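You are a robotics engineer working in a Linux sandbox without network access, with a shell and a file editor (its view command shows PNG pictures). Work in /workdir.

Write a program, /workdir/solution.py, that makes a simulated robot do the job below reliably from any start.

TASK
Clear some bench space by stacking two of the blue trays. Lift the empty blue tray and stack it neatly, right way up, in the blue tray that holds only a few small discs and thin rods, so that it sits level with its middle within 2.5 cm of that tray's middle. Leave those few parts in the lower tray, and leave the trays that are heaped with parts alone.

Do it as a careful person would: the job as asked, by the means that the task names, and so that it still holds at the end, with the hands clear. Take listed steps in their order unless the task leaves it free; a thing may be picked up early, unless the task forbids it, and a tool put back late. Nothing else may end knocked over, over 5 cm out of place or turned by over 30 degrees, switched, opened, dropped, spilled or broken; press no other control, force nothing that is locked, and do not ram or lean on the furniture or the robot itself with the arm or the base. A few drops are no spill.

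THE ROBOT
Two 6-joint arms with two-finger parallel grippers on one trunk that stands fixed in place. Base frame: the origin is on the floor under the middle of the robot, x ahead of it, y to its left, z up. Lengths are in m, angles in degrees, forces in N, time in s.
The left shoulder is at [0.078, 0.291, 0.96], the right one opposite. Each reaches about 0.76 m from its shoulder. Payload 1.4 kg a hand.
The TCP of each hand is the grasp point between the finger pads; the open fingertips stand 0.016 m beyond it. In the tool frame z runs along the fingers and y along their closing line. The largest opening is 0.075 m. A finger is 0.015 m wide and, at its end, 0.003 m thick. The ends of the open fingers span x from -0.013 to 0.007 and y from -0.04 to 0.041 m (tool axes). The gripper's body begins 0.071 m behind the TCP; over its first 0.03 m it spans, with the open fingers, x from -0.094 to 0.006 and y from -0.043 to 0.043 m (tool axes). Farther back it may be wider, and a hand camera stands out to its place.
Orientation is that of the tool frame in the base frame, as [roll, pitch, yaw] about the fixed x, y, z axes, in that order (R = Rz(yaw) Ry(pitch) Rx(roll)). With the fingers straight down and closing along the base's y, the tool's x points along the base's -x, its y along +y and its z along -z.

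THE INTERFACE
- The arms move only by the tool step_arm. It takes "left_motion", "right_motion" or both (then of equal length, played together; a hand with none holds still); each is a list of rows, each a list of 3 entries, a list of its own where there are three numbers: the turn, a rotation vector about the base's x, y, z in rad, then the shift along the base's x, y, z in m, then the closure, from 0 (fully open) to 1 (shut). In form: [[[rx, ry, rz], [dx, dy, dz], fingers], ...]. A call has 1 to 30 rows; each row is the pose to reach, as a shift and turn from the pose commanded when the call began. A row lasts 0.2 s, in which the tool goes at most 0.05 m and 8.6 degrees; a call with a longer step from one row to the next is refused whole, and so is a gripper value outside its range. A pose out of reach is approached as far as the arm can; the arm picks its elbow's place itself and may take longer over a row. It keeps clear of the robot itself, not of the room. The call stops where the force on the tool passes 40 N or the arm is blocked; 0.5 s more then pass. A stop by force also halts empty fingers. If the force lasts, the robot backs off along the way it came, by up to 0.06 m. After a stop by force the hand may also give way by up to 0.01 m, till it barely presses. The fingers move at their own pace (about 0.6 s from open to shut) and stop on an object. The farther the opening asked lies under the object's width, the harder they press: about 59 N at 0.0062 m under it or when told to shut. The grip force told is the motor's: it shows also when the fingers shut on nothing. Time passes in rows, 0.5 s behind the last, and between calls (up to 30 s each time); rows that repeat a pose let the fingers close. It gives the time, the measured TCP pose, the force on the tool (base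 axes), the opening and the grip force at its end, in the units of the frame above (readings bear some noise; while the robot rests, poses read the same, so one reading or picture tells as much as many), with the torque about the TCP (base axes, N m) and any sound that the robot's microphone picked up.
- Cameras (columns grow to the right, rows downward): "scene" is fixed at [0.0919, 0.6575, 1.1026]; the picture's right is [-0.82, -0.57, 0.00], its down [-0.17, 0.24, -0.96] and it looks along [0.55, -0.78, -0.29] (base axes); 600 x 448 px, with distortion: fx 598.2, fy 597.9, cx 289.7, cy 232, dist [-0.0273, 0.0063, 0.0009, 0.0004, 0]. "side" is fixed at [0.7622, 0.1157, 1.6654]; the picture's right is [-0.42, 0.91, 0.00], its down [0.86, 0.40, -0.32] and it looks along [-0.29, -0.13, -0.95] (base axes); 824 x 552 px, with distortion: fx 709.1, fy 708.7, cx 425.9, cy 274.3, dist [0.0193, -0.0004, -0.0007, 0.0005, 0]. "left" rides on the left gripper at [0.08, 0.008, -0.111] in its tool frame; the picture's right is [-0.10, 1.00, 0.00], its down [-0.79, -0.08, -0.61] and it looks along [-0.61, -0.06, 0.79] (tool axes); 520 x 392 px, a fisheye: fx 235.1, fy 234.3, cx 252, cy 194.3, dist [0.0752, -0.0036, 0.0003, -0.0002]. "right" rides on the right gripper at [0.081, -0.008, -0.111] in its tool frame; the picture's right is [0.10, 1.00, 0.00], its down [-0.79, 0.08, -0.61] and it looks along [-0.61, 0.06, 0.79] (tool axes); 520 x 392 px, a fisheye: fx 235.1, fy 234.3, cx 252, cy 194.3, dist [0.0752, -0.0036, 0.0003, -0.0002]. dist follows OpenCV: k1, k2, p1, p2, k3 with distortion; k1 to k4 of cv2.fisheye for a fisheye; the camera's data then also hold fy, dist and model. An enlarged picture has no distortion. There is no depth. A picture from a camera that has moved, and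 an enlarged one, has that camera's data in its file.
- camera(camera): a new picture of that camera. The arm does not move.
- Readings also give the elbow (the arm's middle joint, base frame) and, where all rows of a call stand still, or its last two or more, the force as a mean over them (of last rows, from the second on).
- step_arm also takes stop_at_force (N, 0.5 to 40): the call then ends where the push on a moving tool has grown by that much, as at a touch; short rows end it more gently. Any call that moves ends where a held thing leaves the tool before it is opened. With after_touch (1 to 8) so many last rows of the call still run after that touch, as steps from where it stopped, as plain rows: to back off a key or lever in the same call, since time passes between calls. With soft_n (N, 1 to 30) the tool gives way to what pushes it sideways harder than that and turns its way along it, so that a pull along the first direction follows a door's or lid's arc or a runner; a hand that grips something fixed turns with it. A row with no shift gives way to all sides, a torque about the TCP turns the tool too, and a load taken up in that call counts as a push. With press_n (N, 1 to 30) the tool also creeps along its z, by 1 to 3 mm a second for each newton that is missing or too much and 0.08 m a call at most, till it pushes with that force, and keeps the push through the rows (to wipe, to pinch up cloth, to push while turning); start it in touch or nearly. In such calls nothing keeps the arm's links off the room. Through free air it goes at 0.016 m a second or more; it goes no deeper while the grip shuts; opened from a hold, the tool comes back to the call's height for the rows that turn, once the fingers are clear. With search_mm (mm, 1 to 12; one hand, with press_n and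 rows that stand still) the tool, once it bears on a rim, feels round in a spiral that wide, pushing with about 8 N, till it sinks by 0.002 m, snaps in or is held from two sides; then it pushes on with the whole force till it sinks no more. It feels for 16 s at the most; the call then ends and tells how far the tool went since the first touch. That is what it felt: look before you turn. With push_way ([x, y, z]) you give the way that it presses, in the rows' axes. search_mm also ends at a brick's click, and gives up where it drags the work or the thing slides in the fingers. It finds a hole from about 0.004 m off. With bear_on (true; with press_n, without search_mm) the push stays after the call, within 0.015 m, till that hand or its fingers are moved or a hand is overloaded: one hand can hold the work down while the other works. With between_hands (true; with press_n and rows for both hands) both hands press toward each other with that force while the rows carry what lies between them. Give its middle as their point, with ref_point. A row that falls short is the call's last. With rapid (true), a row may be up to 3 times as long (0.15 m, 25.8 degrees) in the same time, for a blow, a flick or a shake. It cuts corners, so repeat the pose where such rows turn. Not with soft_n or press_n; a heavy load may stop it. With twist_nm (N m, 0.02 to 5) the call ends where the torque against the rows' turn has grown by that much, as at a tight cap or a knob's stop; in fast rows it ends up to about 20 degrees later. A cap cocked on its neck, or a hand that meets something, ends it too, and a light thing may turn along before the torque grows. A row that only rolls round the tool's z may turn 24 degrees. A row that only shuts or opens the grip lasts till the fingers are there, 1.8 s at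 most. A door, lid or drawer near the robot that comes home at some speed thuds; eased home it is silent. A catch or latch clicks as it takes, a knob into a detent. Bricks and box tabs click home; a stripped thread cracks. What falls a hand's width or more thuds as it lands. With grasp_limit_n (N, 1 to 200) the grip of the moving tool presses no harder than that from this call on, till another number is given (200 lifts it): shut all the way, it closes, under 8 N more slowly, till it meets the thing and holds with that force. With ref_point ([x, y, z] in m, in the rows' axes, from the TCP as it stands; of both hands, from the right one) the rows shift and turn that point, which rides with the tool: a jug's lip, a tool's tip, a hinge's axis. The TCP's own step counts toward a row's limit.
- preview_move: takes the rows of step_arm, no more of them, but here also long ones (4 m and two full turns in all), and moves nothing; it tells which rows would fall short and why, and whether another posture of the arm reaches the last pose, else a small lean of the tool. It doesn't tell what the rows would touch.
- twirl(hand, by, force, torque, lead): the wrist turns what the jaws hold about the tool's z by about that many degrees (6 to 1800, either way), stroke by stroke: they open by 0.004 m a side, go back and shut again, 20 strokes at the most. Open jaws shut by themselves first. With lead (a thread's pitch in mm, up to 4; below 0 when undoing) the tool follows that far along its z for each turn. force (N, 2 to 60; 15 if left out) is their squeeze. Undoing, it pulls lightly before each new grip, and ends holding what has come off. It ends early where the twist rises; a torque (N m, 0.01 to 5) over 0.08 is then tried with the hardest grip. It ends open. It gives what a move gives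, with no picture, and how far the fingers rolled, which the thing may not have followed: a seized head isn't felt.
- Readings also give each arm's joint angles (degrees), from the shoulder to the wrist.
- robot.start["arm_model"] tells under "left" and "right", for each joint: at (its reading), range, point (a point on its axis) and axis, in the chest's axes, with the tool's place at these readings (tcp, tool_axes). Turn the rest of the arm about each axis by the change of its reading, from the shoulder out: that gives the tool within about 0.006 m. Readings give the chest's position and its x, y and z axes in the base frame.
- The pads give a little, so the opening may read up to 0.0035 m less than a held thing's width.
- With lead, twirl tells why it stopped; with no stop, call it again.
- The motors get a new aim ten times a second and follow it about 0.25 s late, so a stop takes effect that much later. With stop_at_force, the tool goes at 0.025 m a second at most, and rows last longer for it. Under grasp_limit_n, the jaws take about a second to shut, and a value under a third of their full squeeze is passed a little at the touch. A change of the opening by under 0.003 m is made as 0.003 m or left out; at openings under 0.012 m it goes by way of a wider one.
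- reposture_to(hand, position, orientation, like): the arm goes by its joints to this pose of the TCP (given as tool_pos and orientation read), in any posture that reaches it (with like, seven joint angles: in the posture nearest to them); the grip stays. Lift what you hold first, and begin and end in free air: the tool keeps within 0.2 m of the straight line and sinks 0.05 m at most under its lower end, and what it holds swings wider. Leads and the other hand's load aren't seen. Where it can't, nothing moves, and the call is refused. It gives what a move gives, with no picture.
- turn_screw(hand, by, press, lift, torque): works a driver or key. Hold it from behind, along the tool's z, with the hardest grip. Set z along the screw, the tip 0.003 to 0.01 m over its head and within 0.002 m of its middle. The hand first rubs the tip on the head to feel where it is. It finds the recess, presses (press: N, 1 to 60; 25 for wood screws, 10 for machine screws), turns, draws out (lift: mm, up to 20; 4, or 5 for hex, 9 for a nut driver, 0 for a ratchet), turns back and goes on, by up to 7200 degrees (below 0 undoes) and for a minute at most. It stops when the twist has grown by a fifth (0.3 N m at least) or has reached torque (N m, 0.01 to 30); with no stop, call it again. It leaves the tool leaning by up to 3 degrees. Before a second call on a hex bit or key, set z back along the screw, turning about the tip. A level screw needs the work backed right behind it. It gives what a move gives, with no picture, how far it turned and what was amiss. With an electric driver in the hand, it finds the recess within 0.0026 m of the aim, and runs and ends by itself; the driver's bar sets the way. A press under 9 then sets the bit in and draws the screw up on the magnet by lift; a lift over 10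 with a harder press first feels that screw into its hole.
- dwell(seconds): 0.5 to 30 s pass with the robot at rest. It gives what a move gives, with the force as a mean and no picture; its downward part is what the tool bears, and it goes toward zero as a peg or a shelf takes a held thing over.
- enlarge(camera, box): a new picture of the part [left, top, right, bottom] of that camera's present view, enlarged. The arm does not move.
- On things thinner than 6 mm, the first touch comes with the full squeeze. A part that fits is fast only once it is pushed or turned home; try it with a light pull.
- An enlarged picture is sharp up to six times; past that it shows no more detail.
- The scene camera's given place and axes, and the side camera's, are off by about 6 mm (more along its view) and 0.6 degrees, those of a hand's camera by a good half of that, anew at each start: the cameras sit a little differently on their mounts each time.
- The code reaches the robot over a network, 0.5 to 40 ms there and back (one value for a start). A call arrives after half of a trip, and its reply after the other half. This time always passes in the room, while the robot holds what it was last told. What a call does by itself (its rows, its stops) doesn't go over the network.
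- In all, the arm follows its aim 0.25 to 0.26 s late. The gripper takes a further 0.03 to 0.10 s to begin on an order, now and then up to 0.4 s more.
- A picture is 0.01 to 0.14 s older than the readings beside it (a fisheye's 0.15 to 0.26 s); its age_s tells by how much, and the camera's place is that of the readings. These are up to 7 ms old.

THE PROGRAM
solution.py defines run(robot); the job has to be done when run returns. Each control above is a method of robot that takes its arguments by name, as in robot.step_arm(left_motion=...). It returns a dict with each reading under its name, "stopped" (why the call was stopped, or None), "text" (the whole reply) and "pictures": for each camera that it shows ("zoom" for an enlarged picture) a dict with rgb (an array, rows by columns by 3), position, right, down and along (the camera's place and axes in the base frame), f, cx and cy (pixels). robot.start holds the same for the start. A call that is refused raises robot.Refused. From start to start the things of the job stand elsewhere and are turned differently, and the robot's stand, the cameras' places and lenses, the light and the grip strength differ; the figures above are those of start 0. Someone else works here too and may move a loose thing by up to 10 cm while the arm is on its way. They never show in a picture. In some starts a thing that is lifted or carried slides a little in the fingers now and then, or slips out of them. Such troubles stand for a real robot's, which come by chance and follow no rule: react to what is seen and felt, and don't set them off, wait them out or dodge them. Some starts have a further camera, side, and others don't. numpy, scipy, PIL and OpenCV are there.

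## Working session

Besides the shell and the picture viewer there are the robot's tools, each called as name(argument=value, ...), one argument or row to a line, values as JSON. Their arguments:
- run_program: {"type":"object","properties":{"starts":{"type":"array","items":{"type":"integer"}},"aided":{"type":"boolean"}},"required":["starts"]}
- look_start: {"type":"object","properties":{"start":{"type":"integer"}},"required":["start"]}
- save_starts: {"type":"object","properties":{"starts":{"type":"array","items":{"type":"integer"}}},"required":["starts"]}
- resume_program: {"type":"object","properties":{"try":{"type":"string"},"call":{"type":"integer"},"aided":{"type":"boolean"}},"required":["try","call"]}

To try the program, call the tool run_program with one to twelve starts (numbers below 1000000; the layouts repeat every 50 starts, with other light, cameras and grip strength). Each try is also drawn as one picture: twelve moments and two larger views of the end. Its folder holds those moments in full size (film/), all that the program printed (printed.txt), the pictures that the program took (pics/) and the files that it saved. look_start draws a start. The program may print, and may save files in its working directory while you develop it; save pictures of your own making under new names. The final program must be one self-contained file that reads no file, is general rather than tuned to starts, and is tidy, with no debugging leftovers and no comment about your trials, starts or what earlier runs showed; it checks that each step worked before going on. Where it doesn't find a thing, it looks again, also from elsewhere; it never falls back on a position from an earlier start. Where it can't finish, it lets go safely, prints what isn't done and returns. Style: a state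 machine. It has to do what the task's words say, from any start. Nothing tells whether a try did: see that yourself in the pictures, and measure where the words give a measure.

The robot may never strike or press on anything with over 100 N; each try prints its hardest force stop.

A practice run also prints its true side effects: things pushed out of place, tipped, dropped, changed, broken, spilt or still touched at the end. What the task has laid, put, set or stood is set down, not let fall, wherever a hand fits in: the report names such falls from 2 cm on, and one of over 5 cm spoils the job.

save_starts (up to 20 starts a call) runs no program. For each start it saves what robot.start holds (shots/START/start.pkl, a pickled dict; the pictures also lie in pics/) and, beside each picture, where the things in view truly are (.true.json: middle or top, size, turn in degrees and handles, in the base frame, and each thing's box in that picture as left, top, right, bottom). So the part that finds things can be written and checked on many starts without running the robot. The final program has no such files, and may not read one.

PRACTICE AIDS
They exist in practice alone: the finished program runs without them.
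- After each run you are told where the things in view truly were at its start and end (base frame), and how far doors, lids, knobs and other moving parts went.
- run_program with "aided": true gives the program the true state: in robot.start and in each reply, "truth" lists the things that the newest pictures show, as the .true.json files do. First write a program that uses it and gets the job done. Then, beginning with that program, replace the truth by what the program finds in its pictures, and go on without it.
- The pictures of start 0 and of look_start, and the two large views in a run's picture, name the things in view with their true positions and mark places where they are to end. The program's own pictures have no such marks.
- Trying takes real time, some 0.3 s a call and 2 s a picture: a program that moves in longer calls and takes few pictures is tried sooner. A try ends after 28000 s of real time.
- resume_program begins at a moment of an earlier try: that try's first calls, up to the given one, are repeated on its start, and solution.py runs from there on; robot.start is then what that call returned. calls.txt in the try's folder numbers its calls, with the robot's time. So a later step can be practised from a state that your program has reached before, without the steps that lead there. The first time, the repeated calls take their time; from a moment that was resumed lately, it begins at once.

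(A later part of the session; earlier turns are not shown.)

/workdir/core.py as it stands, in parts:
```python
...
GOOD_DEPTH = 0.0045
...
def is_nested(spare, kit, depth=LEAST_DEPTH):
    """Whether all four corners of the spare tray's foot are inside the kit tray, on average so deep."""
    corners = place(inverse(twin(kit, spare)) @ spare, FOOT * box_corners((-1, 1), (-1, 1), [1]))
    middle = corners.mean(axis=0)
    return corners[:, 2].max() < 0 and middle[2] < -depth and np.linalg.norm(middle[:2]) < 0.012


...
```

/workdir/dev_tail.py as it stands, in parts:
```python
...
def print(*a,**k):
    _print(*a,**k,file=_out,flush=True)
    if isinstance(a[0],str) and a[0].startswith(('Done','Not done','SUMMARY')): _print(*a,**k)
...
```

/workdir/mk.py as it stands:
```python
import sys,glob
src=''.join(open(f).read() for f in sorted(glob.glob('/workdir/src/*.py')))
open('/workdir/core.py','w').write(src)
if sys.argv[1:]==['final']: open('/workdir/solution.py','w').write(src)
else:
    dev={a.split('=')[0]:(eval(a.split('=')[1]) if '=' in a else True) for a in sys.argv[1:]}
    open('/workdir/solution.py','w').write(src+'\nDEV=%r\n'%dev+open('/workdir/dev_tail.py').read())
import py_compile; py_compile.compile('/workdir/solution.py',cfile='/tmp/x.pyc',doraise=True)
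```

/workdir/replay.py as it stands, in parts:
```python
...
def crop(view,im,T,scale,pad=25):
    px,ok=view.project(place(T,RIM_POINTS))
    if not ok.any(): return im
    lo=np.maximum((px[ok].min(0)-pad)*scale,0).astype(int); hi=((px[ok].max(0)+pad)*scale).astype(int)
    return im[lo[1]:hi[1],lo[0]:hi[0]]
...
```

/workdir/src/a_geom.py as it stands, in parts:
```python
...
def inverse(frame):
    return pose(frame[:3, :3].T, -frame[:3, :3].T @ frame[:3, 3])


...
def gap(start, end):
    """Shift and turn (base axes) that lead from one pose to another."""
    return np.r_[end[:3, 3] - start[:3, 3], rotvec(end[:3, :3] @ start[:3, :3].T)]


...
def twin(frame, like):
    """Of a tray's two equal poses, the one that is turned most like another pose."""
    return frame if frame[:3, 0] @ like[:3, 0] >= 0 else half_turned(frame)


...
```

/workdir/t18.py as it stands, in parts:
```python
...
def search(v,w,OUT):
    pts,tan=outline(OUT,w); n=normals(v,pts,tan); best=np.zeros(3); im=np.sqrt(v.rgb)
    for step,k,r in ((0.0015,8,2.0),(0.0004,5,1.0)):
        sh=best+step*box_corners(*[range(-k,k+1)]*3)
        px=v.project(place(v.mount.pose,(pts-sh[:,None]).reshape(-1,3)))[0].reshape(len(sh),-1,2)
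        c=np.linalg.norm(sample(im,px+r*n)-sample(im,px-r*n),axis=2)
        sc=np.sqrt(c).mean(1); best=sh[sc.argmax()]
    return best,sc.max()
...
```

```bash
cd /workdir && for s in 108 110 111 118 177; do echo == $s; grep -A3 -E "^(ALIGN|INSERT)" runs/026_start$s/dev.txt | grep -E "^(ALIGN|INSERT)|rel|STOP" | sed -E 's/ +/ /g; s/ z \[[^]]*\]//' | paste - - | cut -c1-220; done
```

```text
== 108
ALIGN t=97	 right swing 4 grip [ -1. 132. -11.] err [ 4.1 -0.8 -0.1 -0.8 0.4 -2.7] w 0.0082 rel [-4.8 -6.4 62.2 -3.3 4.2 0.2] corners [40.7 25.8 26.8 11.9]
INSERT t=101	 right swing 4 grip [ -1. 132. -12.] err [ 2.8 1.2 -0.2 -0.7 0.2 -2.5] w 0.0082 rel [ 1.5 -1.5 31.8 -2. -0.1 0.6] corners [ 0.2 -8.9 0.5 -8.6]
ALIGN t=117	 right swing 4 grip [ -1. 132. -12.] err [ 2.5 0.3 -2.4 -1.2 0.2 -2.5] w 0.0082 rel [ 4. -5.2 52.5 -0.7 -4.2 0.3] corners [11.1 8. 25.2 22.1]
ALIGN t=121	 right swing 4 grip [ -2. 132. -11.] err [ 2.5 0.3 -0.8 -1.3 0.3 -2.2] w 0.0082 rel [ 6.6 -4.1 62.4 -2.9 -4.2 0.1] corners [26.2 12.9 40.1 26.8]
INSERT t=124	 right swing 4 grip [ -1. 132. -12.] err [ 4.1 -0.3 -0.8 -0.7 0.1 -2.8] w 0.0082 rel [-1.1 -5.4 33.9 -1.1 -0.1 -1.5] corners [ 0.3 -4.9 0.8 -4.4]
ALIGN t=140	 right swing 4 grip [ -2. 132. -11.] err [ 2.8 -0.1 -0.4 -1. 0.3 -2.6] w 0.0082 rel [-0.2 -2.3 56.5 -2.2 3.7 0.2] corners [31.8 21.8 19.4 9.4]
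ALIGN t=144	 right swing 4 grip [ -2. 132. -11.] err [ 2.5 0.6 -0. -1. 0.5 -2.4] w 0.0082 rel [-1.3 -6.7 63.1 -3.3 4. 0.4] corners [41.3 26.5 28. 13.3]
INSERT t=146	 right swing 4 grip [ -2. 132. -12.] err [ 3.1 0.7 -0.7 -1. 0.1 -2.4] w 0.0082 rel [-1.9 0.3 29. -0.4 0.3 0.4] corners [-5.7 -7.4 -6.6 -8.3]
== 110
ALIGN t=40	 right swing 1 grip [ -3. 133. -11.] err [ 4.2 -9.5 0.6 -0.5 -0.8 0.2] w 0.0079 rel [-6.4 -3.7 62.1 -3.2 4. -0.2] corners [40.4 25.6 27. 12.2]
INSERT t=44	 right swing 2 grip [ -3. 133. -12.] err [ 2.6 -7.5 1.2 -0.3 -1.2 0.6] w 0.0079 rel [ 3.2 -5.2 33.6 -1.4 -0.3 1.3] corners [ 0.4 -6.2 1.4 -5.2]
ALIGN t=58	 right swing 2 grip [ -4. 133. -11.] err [ 3.3 -9.1 0.8 -0.6 -0.7 0.5] w 0.0079 rel [ 2.4 -6.7 60.3 -2.9 -3.9 -0.4] corners [24.5 11.3 37.6 24.5]
INSERT t=62	 right swing 1 grip [ -3. 133. -12.] err [ 3.9 -8.7 -0.1 -0.3 -1.2 0.2] w 0.0079 rel [-3.4 -0.3 29.3 -0.3 -0.3 -0.5] corners [-6.4 -7.9 -5.5 -7.1]
== 111
ALIGN t=44	 right swing 1 grip [ -3. 134. -8.] err [ 0.3 -2.6 -3.5 -1.4 -0.7 -0.1] w 0.0084 rel [-4. -2.6 52.5 -2.2 3.7 -0. ] corners [27.9 17.7 15.5 5.4]
ALIGN t=48	 right swing 1 grip [ -3. 134. -7.] err [ 0.3 -2.7 -3.1 -1.5 -0.5 -0.1] w 0.0084 rel [-4.6 -4.6 60.3 -3. 4.3 -0. ] corners [38.5 24.6 24.2 10.4]
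INSERT t=51	 right swing 1 grip [ -3. 134. -8.] err [-1.6 -0.5 -2.6 -1. -0.9 0. ] w 0.0084 rel [ 1.1 -5.1 33.4 -1.1 -0.2 0.9] corners [-0.3 -5.5 0.3 -5. ]
ALIGN t=68	 right swing 1 grip [ -2. 134. -8.] err [-1.6 -0.8 -4.4 -1.3 -0.9 -0.2] w 0.0084 rel [ 4.6 -1.7 53.1 -1.9 -4.5 0.1] corners [14. 5.5 28.9 20.4]
ALIGN t=73	 right swing 1 grip [ -3. 134. -8.] err [ 0.3 -2. -3.7 -1.2 -0.9 -0.3] w 0.0084 rel [ 3.2 -4.6 64.1 -3.1 -4.2 -0.1] corners [28.2 14.2 42.2 28.3]
INSERT t=77	 right swing 1 grip [ -3. 134. -8.] err [ 0.4 -3. -3. -1.2 -0.9 -0.1] w 0.0084 rel [-1.9 -0.1 29.9 -0.2 0.2 0.1] corners [-5.2 -6.1 -6. -6.9]
== 118
ALIGN t=44	 left swing 1 grip [101. -1. -10.] err [ 3. -5.9 -1.4 0. 0.8 -1. ] w 0.0088 rel [-5.6 -4.7 61.5 -3.3 3.8 -0.1] corners [39.5 24.5 26.8 11.8]
INSERT t=48	 left swing 4 grip [100. 4. -10.] err [-0.7 -5.4 0.7 -0.2 0.8 -1.3] w 0.0085 rel [-0.9 -7.5 31.4 -3.4 0.6 1.4] corners [ 4.2 -11.2 2.2 -13.2]
ALIGN t=65	 left swing 4 grip [100. 1. -8.] err [ 2.1 -6.4 -0.1 0.2 1.2 -1.2] w 0.0085 rel [-7. -3.8 61.3 2. 3.3 0. ] corners [26.3 35.4 15.3 24.4]
ALIGN t=70	 left swing 4 grip [101. 2. -10.] err [ 2. -6.1 -1.3 -0.2 1. -1.1] w 0.0085 rel [-3.5 4.4 61.7 3. 3.9 -0. ] corners [25.5 39.3 12.4 26.2]
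INSERT t=74	 left swing 4 grip [106. 2. -10.] err [-0.5 -0.5 -1.3 -0.9 0.5 -0.6] w 0.0085 rel [-1.5 -0.6 30. -0.5 0.3 -0. ] corners [-4.3 -6.7 -5.4 -7.8]
== 177
ALIGN t=65	 left swing 5 grip [108. -2. -10.] err [-0.4 1.3 0.7 -1.2 8.2 0.8] w 0.008 rel [-5.4 -6.6 63.3 -3.2 3.8 -0. ] corners [41.1 26.5 28.4 13.8]
INSERT t=69	 left swing 5 grip [104. -3. -11.] err [-0.1 -0.4 2.4 -1.3 7.7 1.8] w 0.008 rel [ 0.5 -4.9 33. -1.6 0.3 0.5] corners [ 1.3 -6.2 0.2 -7.3]
ALIGN t=85	 left swing 5 grip [108. -3. -11.] err [ 0.5 2.3 2.1 -1.1 8.2 0.9] w 0.008 rel [-6.2 3.7 60.4 3.2 3.6 -0.4] corners [23.1 37.8 11.2 25.9]
INSERT t=89	 left swing 5 grip [112. -1. -12.] err [-0.6 6.3 0.1 -2.1 8.2 1.7] w 0.008 rel [-0.4 -0.9 28.4 -0.7 0.4 -0.2] corners [-5.2 -8.5 -6.6 -9.9]
```

```bash
cd /workdir && cat > t24.py <<'EOF'
from devlib import *
import re
rows=[]
for d in sorted(glob.glob('runs/02[0-9]_start*')):
    txt=open(d+'/dev.txt').read().split('\n')
    if not os.path.exists(d+'/log.pkl'): continue
    L={e['n']:e for e in pickle.load(open(d+'/log.pkl','rb'))['log']}
    k=0
    for i,l in enumerate(txt):
        if l.startswith('INSERT'):
            k+=1
            m=re.match(r'\s+#(\d+)',txt[i+1])
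            if not m: continue
            n=int(m.group(1)); a,b=L[n-1],L[n]
            K0,K1,S0,S1=a['kit'],b['kit'],a['spare'],b['spare']
            K0=twin(K0,S0);K1=twin(K1,S0)
            r0=gap(np.eye(4),inverse(K0)@S0); r1=gap(np.eye(4),inverse(K1)@S1); dk=gap(np.eye(4),inverse(K0)@K1)
            g=re.search(r'grip \[([^\]]*)\]',txt[i+2]).group(1).split(); g=np.array([float(x) for x in g])
            held=np.abs(g[:2]).argmax()
            c=np.array([np.sign(r0[4]),-np.sign(r0[3])])
            o=[held,1-held]
            ok=is_nested(S1,K1,GOOD_DEPTH)
            rows.append((ok,d[5:],k,'short' if held==1 else 'long',(r1[:2]*c*1000)[o].round(1),round(np.degrees(r1[5])*c[0]*c[1]*(1 if held else -1),1),(dk[:2]*c*1000)[o].round(1),round(np.degrees(dk[5])*c[0]*c[1]*(1 if held else -1),1),g[2]))
for r in sorted(rows,key=lambda r:(r[3],r[0])): print(*r)
print(np.mean([r[0] for r in rows]),len(rows))
EOF
python t24.py; python - <<'EOF'
import json,glob
print({(t['name'],tuple(t['size'])) for f in glob.glob('/workdir/shots/*/pics/*.true.json') for t in json.load(open(f))['things'] if 'tray' in t['name']})
EOF
```

```text
{('kit tray', (0.215, 0.285, 0.036)), ('spare tray', (0.215, 0.285, 0.036))}Traceback (most recent call last):
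  File "/workdir/t24.py", line 18, in <module>
    g=re.search(r'grip \[([^\]]*)\]',txt[i+2]).group(1).split(); g=np.array([float(x) for x in g])
      ^^^^^^^^^^^^^^^^^^^^^^^^^^^^^^^^^^^^^^^^^^^^^^
AttributeError: 'NoneType' object has no attribute 'group'
```

```bash
cd /workdir && sed -i "s/            if not m: continue/            if not m or 'grip' not in txt[i+2]: continue/" t24.py && python t24.py
```

```text
False 020_start20 1 long [-4.7 -4.9] -0.6 [5.4 4.9] 0.9 -7.0
False 020_start22 1 long [-2.1 -8.2] -0.6 [3.2 4.5] 0.2 -6.0
False 024_start0 1 long [-4.  -5.2] -0.5 [3.4 3. ] 0.2 -6.0
False 026_start118 1 long [-0.9 -7.5] -1.4 [3.3 4.7] 0.2 -10.0
False 026_start177 1 long [ 0.5 -4.9] -0.5 [3.1 4.3] 0.3 -11.0
True 020_start14 1 long [ 0.7 -0.5] -0.3 [3.7 3.9] 0.2 -13.0
True 020_start20 2 long [ 0.6 -1.4] 0.6 [5.1 6.2] 0.4 -11.0
True 020_start22 2 long [-1.3 -0.3] -0.5 [3.5 6. ] 1.8 -6.0
True 020_start23 1 long [-0.2 -1.2] -0.3 [-2.2  3.1] 0.5 -1.0
True 022_start15 1 long [-1.1 -0.8] -0.1 [2.4 3.5] 0.3 -10.0
True 022_start25 1 long [-0.6 -0.3] -0.1 [2.1 4.2] 0.5 -7.0
True 022_start27 1 long [-1. -1.] -0.5 [3.6 4.8] 0.4 -12.0
True 022_start29 1 long [-1.2  1. ] -0.0 [2.1 2. ] 0.1 -9.0
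True 022_start75 1 long [-0.9 -0.8] -0.1 [2.2 2.7] 0.6 -3.0
True 022_start9 1 long [-2.1  0.6] 0.1 [3.1 2.6] 0.3 -11.0
True 023_start0 1 long [-2.2  0.2] -0.0 [3.6 2.1] 0.3 -10.0
True 023_start1 1 long [-0.9 -0.1] -0.5 [3.1 2.3] 0.2 -10.0
True 023_start2 1 long [-2.4  0.3] 0.2 [3.6 4.9] 0.6 -17.0
True 023_start3 1 long [ 0.5 -0.9] -0.6 [2.6 2.4] 0.3 -11.0
True 023_start4 1 long [-0.5 -1.3] -0.1 [3.8 4.3] 0.1 -12.0
True 023_start5 1 long [-1.3  0.1] -0.5 [2.  1.7] 0.4 -9.0
True 023_start6 1 long [ 0.2 -1.2] -0.3 [1.  2.2] 0.4 -5.0
True 023_start7 1 long [-1.2  0.2] 0.0 [2.2 2.9] 0.3 -12.0
True 024_start0 2 long [-0.9 -0.2] -0.3 [2.6 1.8] 0.4 -6.0
True 024_start1 1 long [-0.7  0.2] -0.3 [4.6 5.4] 0.7 -11.0
True 024_start3 1 long [1.5 1.4] 0.1 [1.5 2.2] 0.2 -10.0
True 024_start4 1 long [1.5 1.6] -0.1 [0.5 1.1] 0.3 -10.0
True 024_start5 1 long [-0.7  0.6] -0.3 [2.6 3.1] 0.3 -10.0
True 024_start6 1 long [ 1.1 -3.7] -0.5 [1.4 6.3] 1.0 -7.0
True 024_start7 1 long [-1.  0.] -0.1 [2.8 3.7] 0.2 -7.0
True 025_start1 1 long [-1.1  0.6] -0.2 [4.8 4.8] 0.4 -11.0
True 025_start25 1 long [-1.  -0.5] -0.0 [2.1 3.1] 0.4 -8.0
True 025_start3 1 long [1.5 1.1] 0.7 [1.8 3. ] 0.1 -8.0
True 025_start4 1 long [0.1 1.3] 0.2 [3.  2.9] 0.2 -11.0
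True 025_start6 1 long [ 0.8 -1.8] -0.5 [1.3 5.1] 0.6 -5.0
True 026_start113 1 long [-0.3  1.6] -0.3 [1.6 0.9] 0.2 -11.0
True 026_start117 1 long [-1.4 -1.1] -0.2 [3.4 3.2] 0.2 -7.0
True 026_start118 2 long [-1.5  0.6] -0.0 [3.7 4. ] 0.5 -10.0
True 026_start152 1 long [-0.6 -0.7] 0.3 [2.  3.6] 0.2 -7.0
True 026_start164 1 long [-1.4  0.1] -0.7 [4.8 3.5] 0.5 -7.0
True 026_start177 2 long [-0.4  0.9] -0.2 [2.3 3.5] 0.8 -12.0
False 025_start0 1 short [-7.6  1.1] 0.8 [5.2 4. ] -0.5 -9.0
False 026_start108 1 short [-1.5  1.5] 0.6 [1.7 3.4] -0.2 -12.0
False 026_start108 2 short [-5.4  1.1] 1.5 [5.2 3.9] -1.2 -12.0
False 026_start110 1 short [-5.2  3.2] 1.3 [4.8 4.3] -0.6 -12.0
False 026_start111 1 short [-5.1  1.1] 0.9 [3.8 3.2] -0.5 -8.0
True 020_start19 1 short [ 0.5 -1.2] 0.5 [1.1 4. ] -0.4 -7.0
True 020_start21 1 short [-0.9 -1.2] 0.4 [2.3 5.8] -0.2 -13.0
True 022_start26 1 short [-0.6 -0.7] 0.2 [2.3 3.4] 0.1 -8.0
True 022_start28 1 short [ 1.7 -2. ] 0.7 [0.6 4.4] -0.8 -7.0
True 025_start0 2 short [-0.1  2.4] -0.1 [1.4 0.2] -0.0 -9.0
True 025_start19 1 short [ 0.4 -1.2] 0.1 [2.  3.2] -0.2 -9.0
True 025_start8 1 short [ 0.  -0.4] 0.5 [1.7 2.6] -0.3 0.0
True 026_start108 3 short [ 0.3 -1.9] 0.4 [-0.2  3.2] -0.1 -12.0
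True 026_start110 2 short [-0.3  3.4] 0.5 [ 1.4 -0.9] -0.6 -12.0
True 026_start111 2 short [-0.1  1.9] -0.1 [1.  0.1] -0.2 -8.0
True 026_start112 1 short [-0.1 -1.8] 0.7 [1.2 5.4] -0.4 -7.0
True 026_start116 1 short [-0.7 -3.1] 0.8 [1.2 6.8] -0.5 -9.0
True 026_start171 1 short [-1.4 -1.2] 0.7 [3.1 3.8] -0.5 -8.0
0.8305084745762712 59
```

```bash
cd /workdir && python mk.py final && cp solution.py good_v2.py && wc -l solution.py && awk 'length>120{print FNR": "length}' solution.py; grep -n -i -E "DEV|debug|truth|start [0-9]|open\(|pickle|TODO" solution.py; sed -n '/state machine$/,/def lift/p' solution.py
```

```text
1247 solution.py
177:    """The inverse covariance of a pose, from the standard deviations of its shift and turn."""
# ----------------------------------------------------------------------------- state machine

# Postures, the same for either arm, from which its camera sees the bench past the fingers.
LOOKOUTS = np.radians([(-5, -22, 92, 70, 82, -40), (-44, -11, 114, 72, 32, 93), (40, -25, 100, 72, 128, -15)])


class State(Enum):
    SURVEY = auto()
    CHOOSE = auto()
    APPROACH = auto()
    GRASP = auto()
    LIFT = auto()
    CARRY = auto()
    ALIGN = auto()
    INSERT = auto()
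    SET_ASIDE = auto()
    RELEASE = auto()
    GIVE_UP = auto()
    END = auto()


MOST_VISITS = {State.SURVEY: 16, State.GRASP: 9, State.CARRY: 24, State.ALIGN: 24, State.INSERT: 8}


class Job:
    """Each state is a method that acts, checks the result and returns the next state."""

    def __init__(self, robot):
        self.rig = Rig(robot)
        self.trays = Trays(self.rig)
        self.visits = Counter()
        self.lookout = 0
        self.grasp_tries = 0
        self.places = None
        self.plan = None
        self.arm = None
        self.grip = None
        self.aside = None
        self.corner = None

    def run(self):
        state = State.SURVEY
        while state is not State.END:
            self.visits[state] += 1
            if self.visits[state] > MOST_VISITS.get(state, np.inf):
                state = State.GIVE_UP
            state = getattr(self, state.name.lower())()

    @property
    def holding(self):
        return self.arm is not None and self.arm.opening == 0 and self.arm.width > FLANGE_WIDTH

    @property
    def swing(self):
        """By how many degrees the tray has turned in the fingers."""
        return sizes(gap(self.plan.grip, self.grip))[1]

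    @property
    def over_kit(self):
        return is_over(self.trays.spare, self.trays.kit)

    def survey(self):
        """With both hands up and clear, find the trays and see whether they are stacked."""
        trays = self.trays
        posture = LOOKOUTS[self.lookout % len(LOOKOUTS)]
        for arm in self.rig.arms.values():
            if not arm.is_at(posture):
                arm.travel(posture, GRIP_OPENING)
        if not ((trays.spare is not None and trays.track(trays.spare)) or trays.identify()):
            self.lookout += 1
            return State.SURVEY
        if is_nested(trays.spare, trays.kit):
            print("Done: the empty tray sits level in the tray with the few parts.")
            return State.END
        return State.CHOOSE

    def choose(self):
        """Choose the hand and the grip: the best, or a lesser one when grasps keep going wrong."""
        self.places = self.trays.spare, self.trays.kit
        plans = filter(is_clear, all_plans(self.rig.arms.values(), *self.places))
        choices = list(itertools.islice(plans, max(1, self.grasp_tries)))
        if not choices:
            self.lookout += 1
            return State.SURVEY
        self.plan = choices[-1]
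        self.arm, self.grip = self.plan.arm, self.plan.grip
        self.grasp_tries += 1
        return State.APPROACH

    def approach(self):
        """Bring the hand over the wall that it is to pinch."""
        hover = backed_off(self.trays.spare @ self.grip, HOVER)
        posture = self.arm.posture_for(shifted(hover, OVER_HOVER * UP))
        arrived = self.arm.travel(posture, GRIP_OPENING) and self.arm.move(hover)
        return State.GRASP if arrived and self._still_there() else self._withdraw()

    def grasp(self):
        """Put the fingers round the wall step by step, see that they are, and shut them."""
        if not all(self._close_in(*step) for step in GRASP_STEPS):
            return self._withdraw()
        self.arm.set_opening(0.0)
        if not WALL_WIDTH[0] < self.arm.width < WALL_WIDTH[1]:
            return State.RELEASE
        self.grasp_tries = 0
        self.aside = self.trays.spare if self.plan.waystation is None else self.plan.waystation
        return State.LIFT

    def lift(self):
```

run_program(
  starts=[207,223],
)

```text
start 207: the program ran to its end; ended at 96 s after 133 calls; force stops 0; side effects: none; picture: runs/027_start207/film.png
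truly, at the start (base frame, m): spare tray middle [0.602, -0.06, 0.768], turned 135.0 degrees; kit tray middle [0.414, 0.204, 0.768], turned -51.0 degrees; wired heater core middle [0.423, 0.232, 0.757], turned 44.0 degrees; insulating sleeve middle [0.41, 0.127, 0.755], turned 40.0 degrees; insulating sleeve middle [0.389, 0.109, 0.755], turned 49.0 degrees; insulating sleeve middle [0.431, 0.144, 0.755], turned 31.0 degrees; wired heater core middle [0.45, 0.258, 0.757], turned 40.0 degrees; wired heater core middle [0.476, 0.284, 0.756], turned 36.0 degrees
truly, at the end (base frame, m): spare tray middle [0.41, 0.205, 0.796], turned 129.0 degrees; kit tray middle [0.409, 0.205, 0.768], turned -51.0 degrees
Done: the empty tray sits level in the tray with the few parts.

start 223: the program ran to its end; ended at 69 s after 93 calls; force stops 0; side effects: none; picture: runs/027_start223/film.png
truly, at the start (base frame, m): spare tray middle [0.61, -0.085, 0.768], turned 135.0 degrees; kit tray middle [0.363, 0.124, 0.768], turned -42.0 degrees; wired heater core middle [0.391, 0.182, 0.757], turned 49.0 degrees; wired heater core middle [0.368, 0.153, 0.757], turned 53.0 degrees; wired heater core middle [0.413, 0.211, 0.757], turned 45.0 degrees; insulating sleeve middle [0.389, 0.066, 0.755], turned 40.0 degrees; insulating sleeve middle [0.352, 0.026, 0.755], turned 58.0 degrees; insulating sleeve middle [0.371, 0.046, 0.755], turned 49.0 degrees; plastic shell middle [0.669, 0.45, 0.869], turned 45.0 degrees; disc tub lid middle [0.728, 0.12, 0.798], turned -45.0 degrees
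truly, at the end (base frame, m): spare tray middle [0.355, 0.126, 0.796], turned 138.0 degrees; kit tray middle [0.355, 0.126, 0.768], turned -42.0 degrees; top left small parts cabinet drawer middle [0.7, 0.481, 0.984], slid to 0.0 (shut 0.0, open 0.125)
truly, parts that move: top left small parts cabinet drawer slides from 0 (shut) to 125 (open) mm: 0 at the start, 0 to 0 on the way, 0 at the end; middle third small parts cabinet drawer slides from 0 (shut) to 125 (open) mm: 0 at the start, 0 to 0 on the way, 0 at the end
Done: the empty tray sits level in the tray with the few parts.
```

View /workdir/runs/027_start207/film.png

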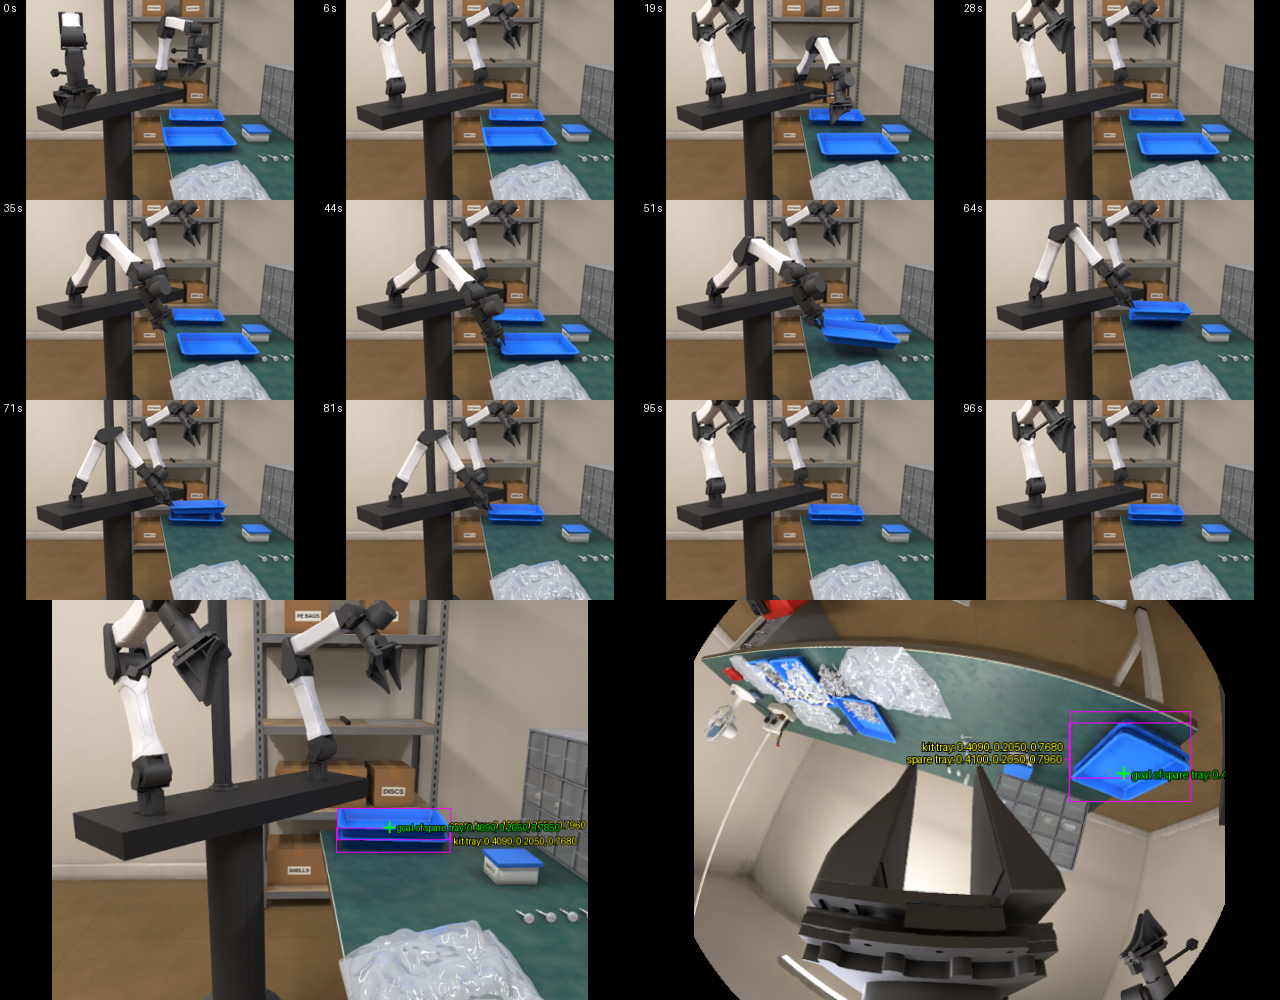

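```bash
cd /workdir && cat exp_press2.py | head -60; ls runs | head -40 | tr '\n' ' '; grep -l -i "press" runs/*/printed.txt | head; python - <<'EOF'
import json,glob
f=sorted(glob.glob('/workdir/shots/7/pics/*.true.json'))[0]
d=json.load(open(f)); print({k:(v if k!='things' else [t for t in v if 'tray' in t['name']]) for k,v in d.items()})
EOF
```

```text
def _t(r):
    r=r.camera(camera='side')
    return {t['name'][:3]:(t['centre'],t['yaw'],t['tilt']) for t in r['truth'] if 'tray' in t['name']}
def run(robot):
    s=dict(robot.dwell(seconds=0.5)); s['arm_model']=MODEL; s['pictures']={}
    class R:
        start=s
        def __getattr__(self,n): return getattr(robot,n)
    rig=Rig(R()); arm=rig.arms['left']
    k=level_pose(0.506,0.181,np.radians(141))
    T=pose(rot(UP*0.0)@rot([0,np.pi,0]),k[:3,3]+[0,0,0.12])
    arm.travel(T,0.0); arm.move(shifted(T,-0.08*UP),tries=3)
    for i in range(6):
        arm.move(shifted(arm.pose,-0.017*UP),0.005)
        print('press',arm.pose[:3,3].round(3),rig.readings[arm.hand+'_ft_force'],_t(robot))
    arm.move(shifted(arm.pose,0.12*UP),0.01); print('up',_t(robot))
    for d in [(0.06,0),(-0.06,0),(0,0.09),(0,-0.09)]:
        T2=shifted(T,k[:3,:3]@np.r_[d,-0.07])
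        arm.move(T2,tries=3)
        for i in range(4):
            arm.move(shifted(arm.pose,-0.017*UP),0.005)
        print('press',d,arm.pose[:3,3].round(3),rig.readings[arm.hand+'_ft_force'],_t(robot))
        arm.move(shifted(arm.pose,0.1*UP),0.01); print('up',_t(robot))
003_start0 004_start17 004_start2 005_start0 005_start8 006_start0 007_start0 008_start0 009_start0 010_start0 010_start1 010_start13 011_start10 011_start11 011_start15 011_start16 011_start2 011_start7 012_start3 012_start4 012_start5 012_start6 012_start8 012_start9 013_start9 014_start9 015_start9 016_start9 017_start9 018_start12 018_start13 018_start15 018_start17 018_start19 018_start9 019_start1 019_start15 019_start19 019_start9 020_start14 runs/006_start0/printed.txt
runs/007_start0/printed.txt
{'time_s': 0.0, 'things': [{'name': 'spare tray', 'centre': [0.602, -0.06, 0.768], 'size': [0.215, 0.285, 0.036], 'yaw': 135.0, 'tilt': 0, 'foot_top_z': [0.75, 0.786], 'box': [108, 173, 247, 276]}, {'name': 'kit tray', 'centre': [0.414, 0.205, 0.768], 'size': [0.215, 0.285, 0.036], 'yaw': -51.0, 'tilt': 0, 'foot_top_z': [0.75, 0.786], 'box': [196, 53, 383, 230]}]}
```

```bash
cd /workdir && ls runs/027_start207 runs/027_start207/film; python -c "
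from PIL import Image
im=Image.open('runs/027_start207/film.png').crop((320,790,600,870)).resize((1400,400),Image.LANCZOS); im.save('pics/m.png')"
```

```text
runs/027_start207:
calls.txt
film
film.png
pics
printed.txt
solution.py

runs/027_start207/film:
00_0s.png
01_6s.png
02_19s.png
03_28s.png
04_35s.png
05_44s.png
06_51s.png
07_64s.png
08_71s.png
09_81s.png
10_95s.png
11_96s.png
```

```bash
cd /workdir && cut -c1-220 runs/006_start0/printed.txt | head -30; echo; cut -c1-220 runs/007_start0/printed.txt | head -30
```

```text
OFF (0.003, 0) above [ 0.0037 -0.0024  0.0406] {'spare tray': ([0.502, 0.184, 0.807], 142.0, 0, [0.787, 0.826]), 'kit tray': ([0.504, 0.182, 0.768], -39.0, 0, [0.75, 0.786])}
   down [-0.0061 -0.0025  0.0275] 7.3 {'spare tray': ([0.515, 0.173, 0.793], 141.0, 8, [0.761, 0.826]), 'kit tray': ([0.508, 0.18, 0.768], -39.0, 0, [0.75, 0.786])} [-1.2, 0.2, 6.6] [-0.56  0.02 -0.83]
OFF (0.005, 0) above [0.0054 0.0022 0.0425] {'spare tray': ([0.488, 0.186, 0.809], 142.0, 0, [0.79, 0.828]), 'kit tray': ([0.495, 0.186, 0.768], -38.0, 0, [0.75, 0.786])}
   down [-0.0038 -0.0024  0.028 ] 6.3 {'spare tray': ([0.502, 0.181, 0.794], 141.0, 7, [0.763, 0.826]), 'kit tray': ([0.496, 0.186, 0.768], -38.0, 0, [0.75, 0.786])} [-1.3, 0.2, 5.5] [-0.5   0.02 -0.87]
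OFF (0.008, 0) above [0.0088 0.0015 0.0406] {'spare tray': ([0.475, 0.198, 0.806], 143.0, 1, [0.786, 0.827]), 'kit tray': ([0.484, 0.195, 0.768], -37.0, 0, [0.75, 0.786])}
   down [-0.0031 -0.0041  0.0299] 5.7 {'spare tray': ([0.492, 0.193, 0.796], 143.0, 6, [0.765, 0.827]), 'kit tray': ([0.487, 0.195, 0.768], -37.0, 0, [0.75, 0.786])} [-4.3, 1.3, 11.6] [-0.51  0.05 -0.86]
OFF (0.012, 0) above [0.013  0.0013 0.0423] {'spare tray': ([0.454, 0.209, 0.808], 143.0, 0, [0.789, 0.827]), 'kit tray': ([0.466, 0.203, 0.768], -37.0, 0, [0.75, 0.786])}
   down [0.0017 0.0056 0.0338] 8.6 {'spare tray': ([0.462, 0.196, 0.8], 142.0, 9, [0.755, 0.844]), 'kit tray': ([0.467, 0.202, 0.768], -37.0, 0, [0.75, 0.786])} [-3.9, 1.8, 12.5] [-0.61  0.02 -0.79]
OFF (0, 0.005) above [-0.0001  0.006   0.0413] {'spare tray': ([0.462, 0.196, 0.807], 143.0, 0, [0.789, 0.825]), 'kit tray': ([0.467, 0.202, 0.768], -37.0, 0, [0.75, 0.786])}
   down [-0.0165  0.0012  0.0272] 8.1 {'spare tray': ([0.478, 0.189, 0.794], 141.0, 8, [0.761, 0.826]), 'kit tray': ([0.466, 0.202, 0.768], -37.0, 0, [0.75, 0.786])} [-1.2, 0.3, 5.7] [-0.52 -0.06 -0.85]
OFF (0, -0.008) above [-0.0004 -0.0083  0.0423] {'spare tray': ([0.462, 0.212, 0.809], 142.0, 0, [0.79, 0.829]), 'kit tray': ([0.457, 0.207, 0.768], -37.0, 0, [0.75, 0.786])}
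   down [-0.0261 -0.0209  0.0382] 10.7 {'spare tray': ([0.493, 0.207, 0.806], 140.0, 11, [0.757, 0.855]), 'kit tray': ([0.458, 0.207, 0.768], -37.0, 0, [0.75, 0.786])} [-2.4, -1.5, 8.7] [-0.57  0.01 -0.82]
OFF (-0.007, 0.007) above [-0.0064  0.0056  0.0402] {'spare tray': ([0.45, 0.193, 0.809], 145.0, 1, [0.789, 0.828]), 'kit tray': ([0.448, 0.205, 0.768], -35.0, 0, [0.75, 0.786])}
   down [-0.0258  0.014   0.0398] 12.8 {'spare tray': ([0.462, 0.175, 0.807], 140.0, 13, [0.753, 0.861]), 'kit tray': ([0.448, 0.205, 0.768], -35.0, 0, [0.75, 0.786])} [-0.3, 0.3, 7.5] [-0.55 -0.12 -0.83]
OFF (0, 0) above [ 0.0015 -0.0009  0.0414] {'spare tray': ([0.432, 0.214, 0.809], 145.0, 1, [0.789, 0.829]), 'kit tray': ([0.433, 0.213, 0.768], -35.0, 0, [0.75, 0.786])}
   down [-0.0031 -0.003   0.0307] 6.9 {'spare tray': ([0.449, 0.209, 0.797], 144.0, 7, [0.762, 0.832]), 'kit tray': ([0.444, 0.21, 0.768], -36.0, 0, [0.75, 0.786])} [-7.8, 0.2, 15.1] [-0.54 -0.15 -0.83]
released {'spare tray': ([0.412, 0.225, 0.793], 145.0, 7, [0.762, 0.825]), 'kit tray': ([0.404, 0.23, 0.768], -35.0, 0, [0.75, 0.786])}
press [0.449 0.202 0.809] [0.1, -0.8, 2.1] {'spare tray': ([0.412, 0.225, 0.793], 145.0, 7, [0.762, 0.825]), 'kit tray': ([0.404, 0.23, 0.768], -35.0, 0, [0.75, 0.786])}
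press [0.449 0.202 0.79 ] [2.2, 0.6, 2.0] {'spare tray': ([0.412, 0.225, 0.793], 145.0, 7, [0.762, 0.825]), 'kit tray': ([0.404, 0.23, 0.768], -35.0, 0, [0.75, 0.786])}
press [0.449 0.202 0.789] [2.0, -0.5, 10.0] {'spare tray': ([0.412, 0.225, 0.793], 145.0, 7, [0.762, 0.825]), 'kit tray': ([0.404, 0.23, 0.768], -35.0, 0, [0.75, 0.786])}
press [0.45  0.202 0.788] [-2.3, 0.9, 17.7] {'spare tray': ([0.412, 0.225, 0.793], 145.0, 7, [0.762, 0.825]), 'kit tray': ([0.404, 0.23, 0.768], -35.0, 0, [0.75, 0.786])}
press [0.45  0.202 0.787] [-4.9, 2.6, 24.9] {'spare tray': ([0.412, 0.225, 0.793], 145.0, 7, [0.762, 0.825]), 'kit tray': ([0.404, 0.23, 0.768], -35.0, 0, [0.75, 0.786])}

press [0.509 0.179 0.816] [7.2, -1.2, 0.4] {'spa': ([0.507, 0.18, 0.796], 141.0, 1), 'kit': ([0.506, 0.181, 0.768], -39.0, 0)}
press [0.512 0.179 0.806] [2.3, 0.0, 1.3] {'spa': ([0.507, 0.18, 0.796], 141.0, 1), 'kit': ([0.506, 0.181, 0.768], -39.0, 0)}
press [0.513 0.178 0.798] [1.9, 0.1, 4.5] {'spa': ([0.507, 0.18, 0.796], 141.0, 1), 'kit': ([0.506, 0.181, 0.768], -39.0, 0)}
press [0.513 0.178 0.796] [3.5, -0.7, 10.7] {'spa': ([0.507, 0.18, 0.796], 141.0, 1), 'kit': ([0.506, 0.181, 0.768], -39.0, 0)}
press [0.513 0.178 0.796] [0.3, 1.3, 16.0] {'spa': ([0.507, 0.18, 0.796], 141.0, 1), 'kit': ([0.506, 0.181, 0.768], -39.0, 0)}
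press [0.513 0.179 0.795] [3.9, -0.7, 19.8] {'spa': ([0.507, 0.18, 0.796], 141.0, 1), 'kit': ([0.506, 0.18, 0.768], -39.0, 0)}
up {'spa': ([0.507, 0.18, 0.796], 141.0, 1), 'kit': ([0.506, 0.18, 0.768], -39.0, 0)}
press (0.06, 0) [0.464 0.218 0.795] [1.1, -0.9, 10.3] {'spa': ([0.507, 0.18, 0.796], 141.0, 1), 'kit': ([0.506, 0.18, 0.768], -39.0, 0)}
up {'spa': ([0.507, 0.18, 0.796], 141.0, 1), 'kit': ([0.506, 0.18, 0.768], -39.0, 0)}
press (-0.06, 0) [0.521 0.169 0.798] [11.8, -2.2, 6.9] {'spa': ([0.507, 0.18, 0.796], 141.0, 1), 'kit': ([0.506, 0.18, 0.768], -39.0, 0)}
up {'spa': ([0.507, 0.18, 0.796], 141.0, 1), 'kit': ([0.506, 0.18, 0.768], -39.0, 0)}
press (0, 0.09) [0.453 0.109 0.797] [2.5, -0.5, 7.7] {'spa': ([0.507, 0.18, 0.796], 141.0, 1), 'kit': ([0.506, 0.18, 0.768], -39.0, 0)}
up {'spa': ([0.507, 0.18, 0.796], 141.0, 1), 'kit': ([0.506, 0.18, 0.768], -39.0, 0)}
press (0, -0.09) [0.533 0.218 0.797] [6.9, -1.2, 6.7] {'spa': ([0.507, 0.18, 0.796], 141.0, 1), 'kit': ([0.506, 0.18, 0.768], -39.0, 0)}
up {'spa': ([0.507, 0.18, 0.796], 141.0, 1), 'kit': ([0.506, 0.18, 0.768], -39.0, 0)}
```

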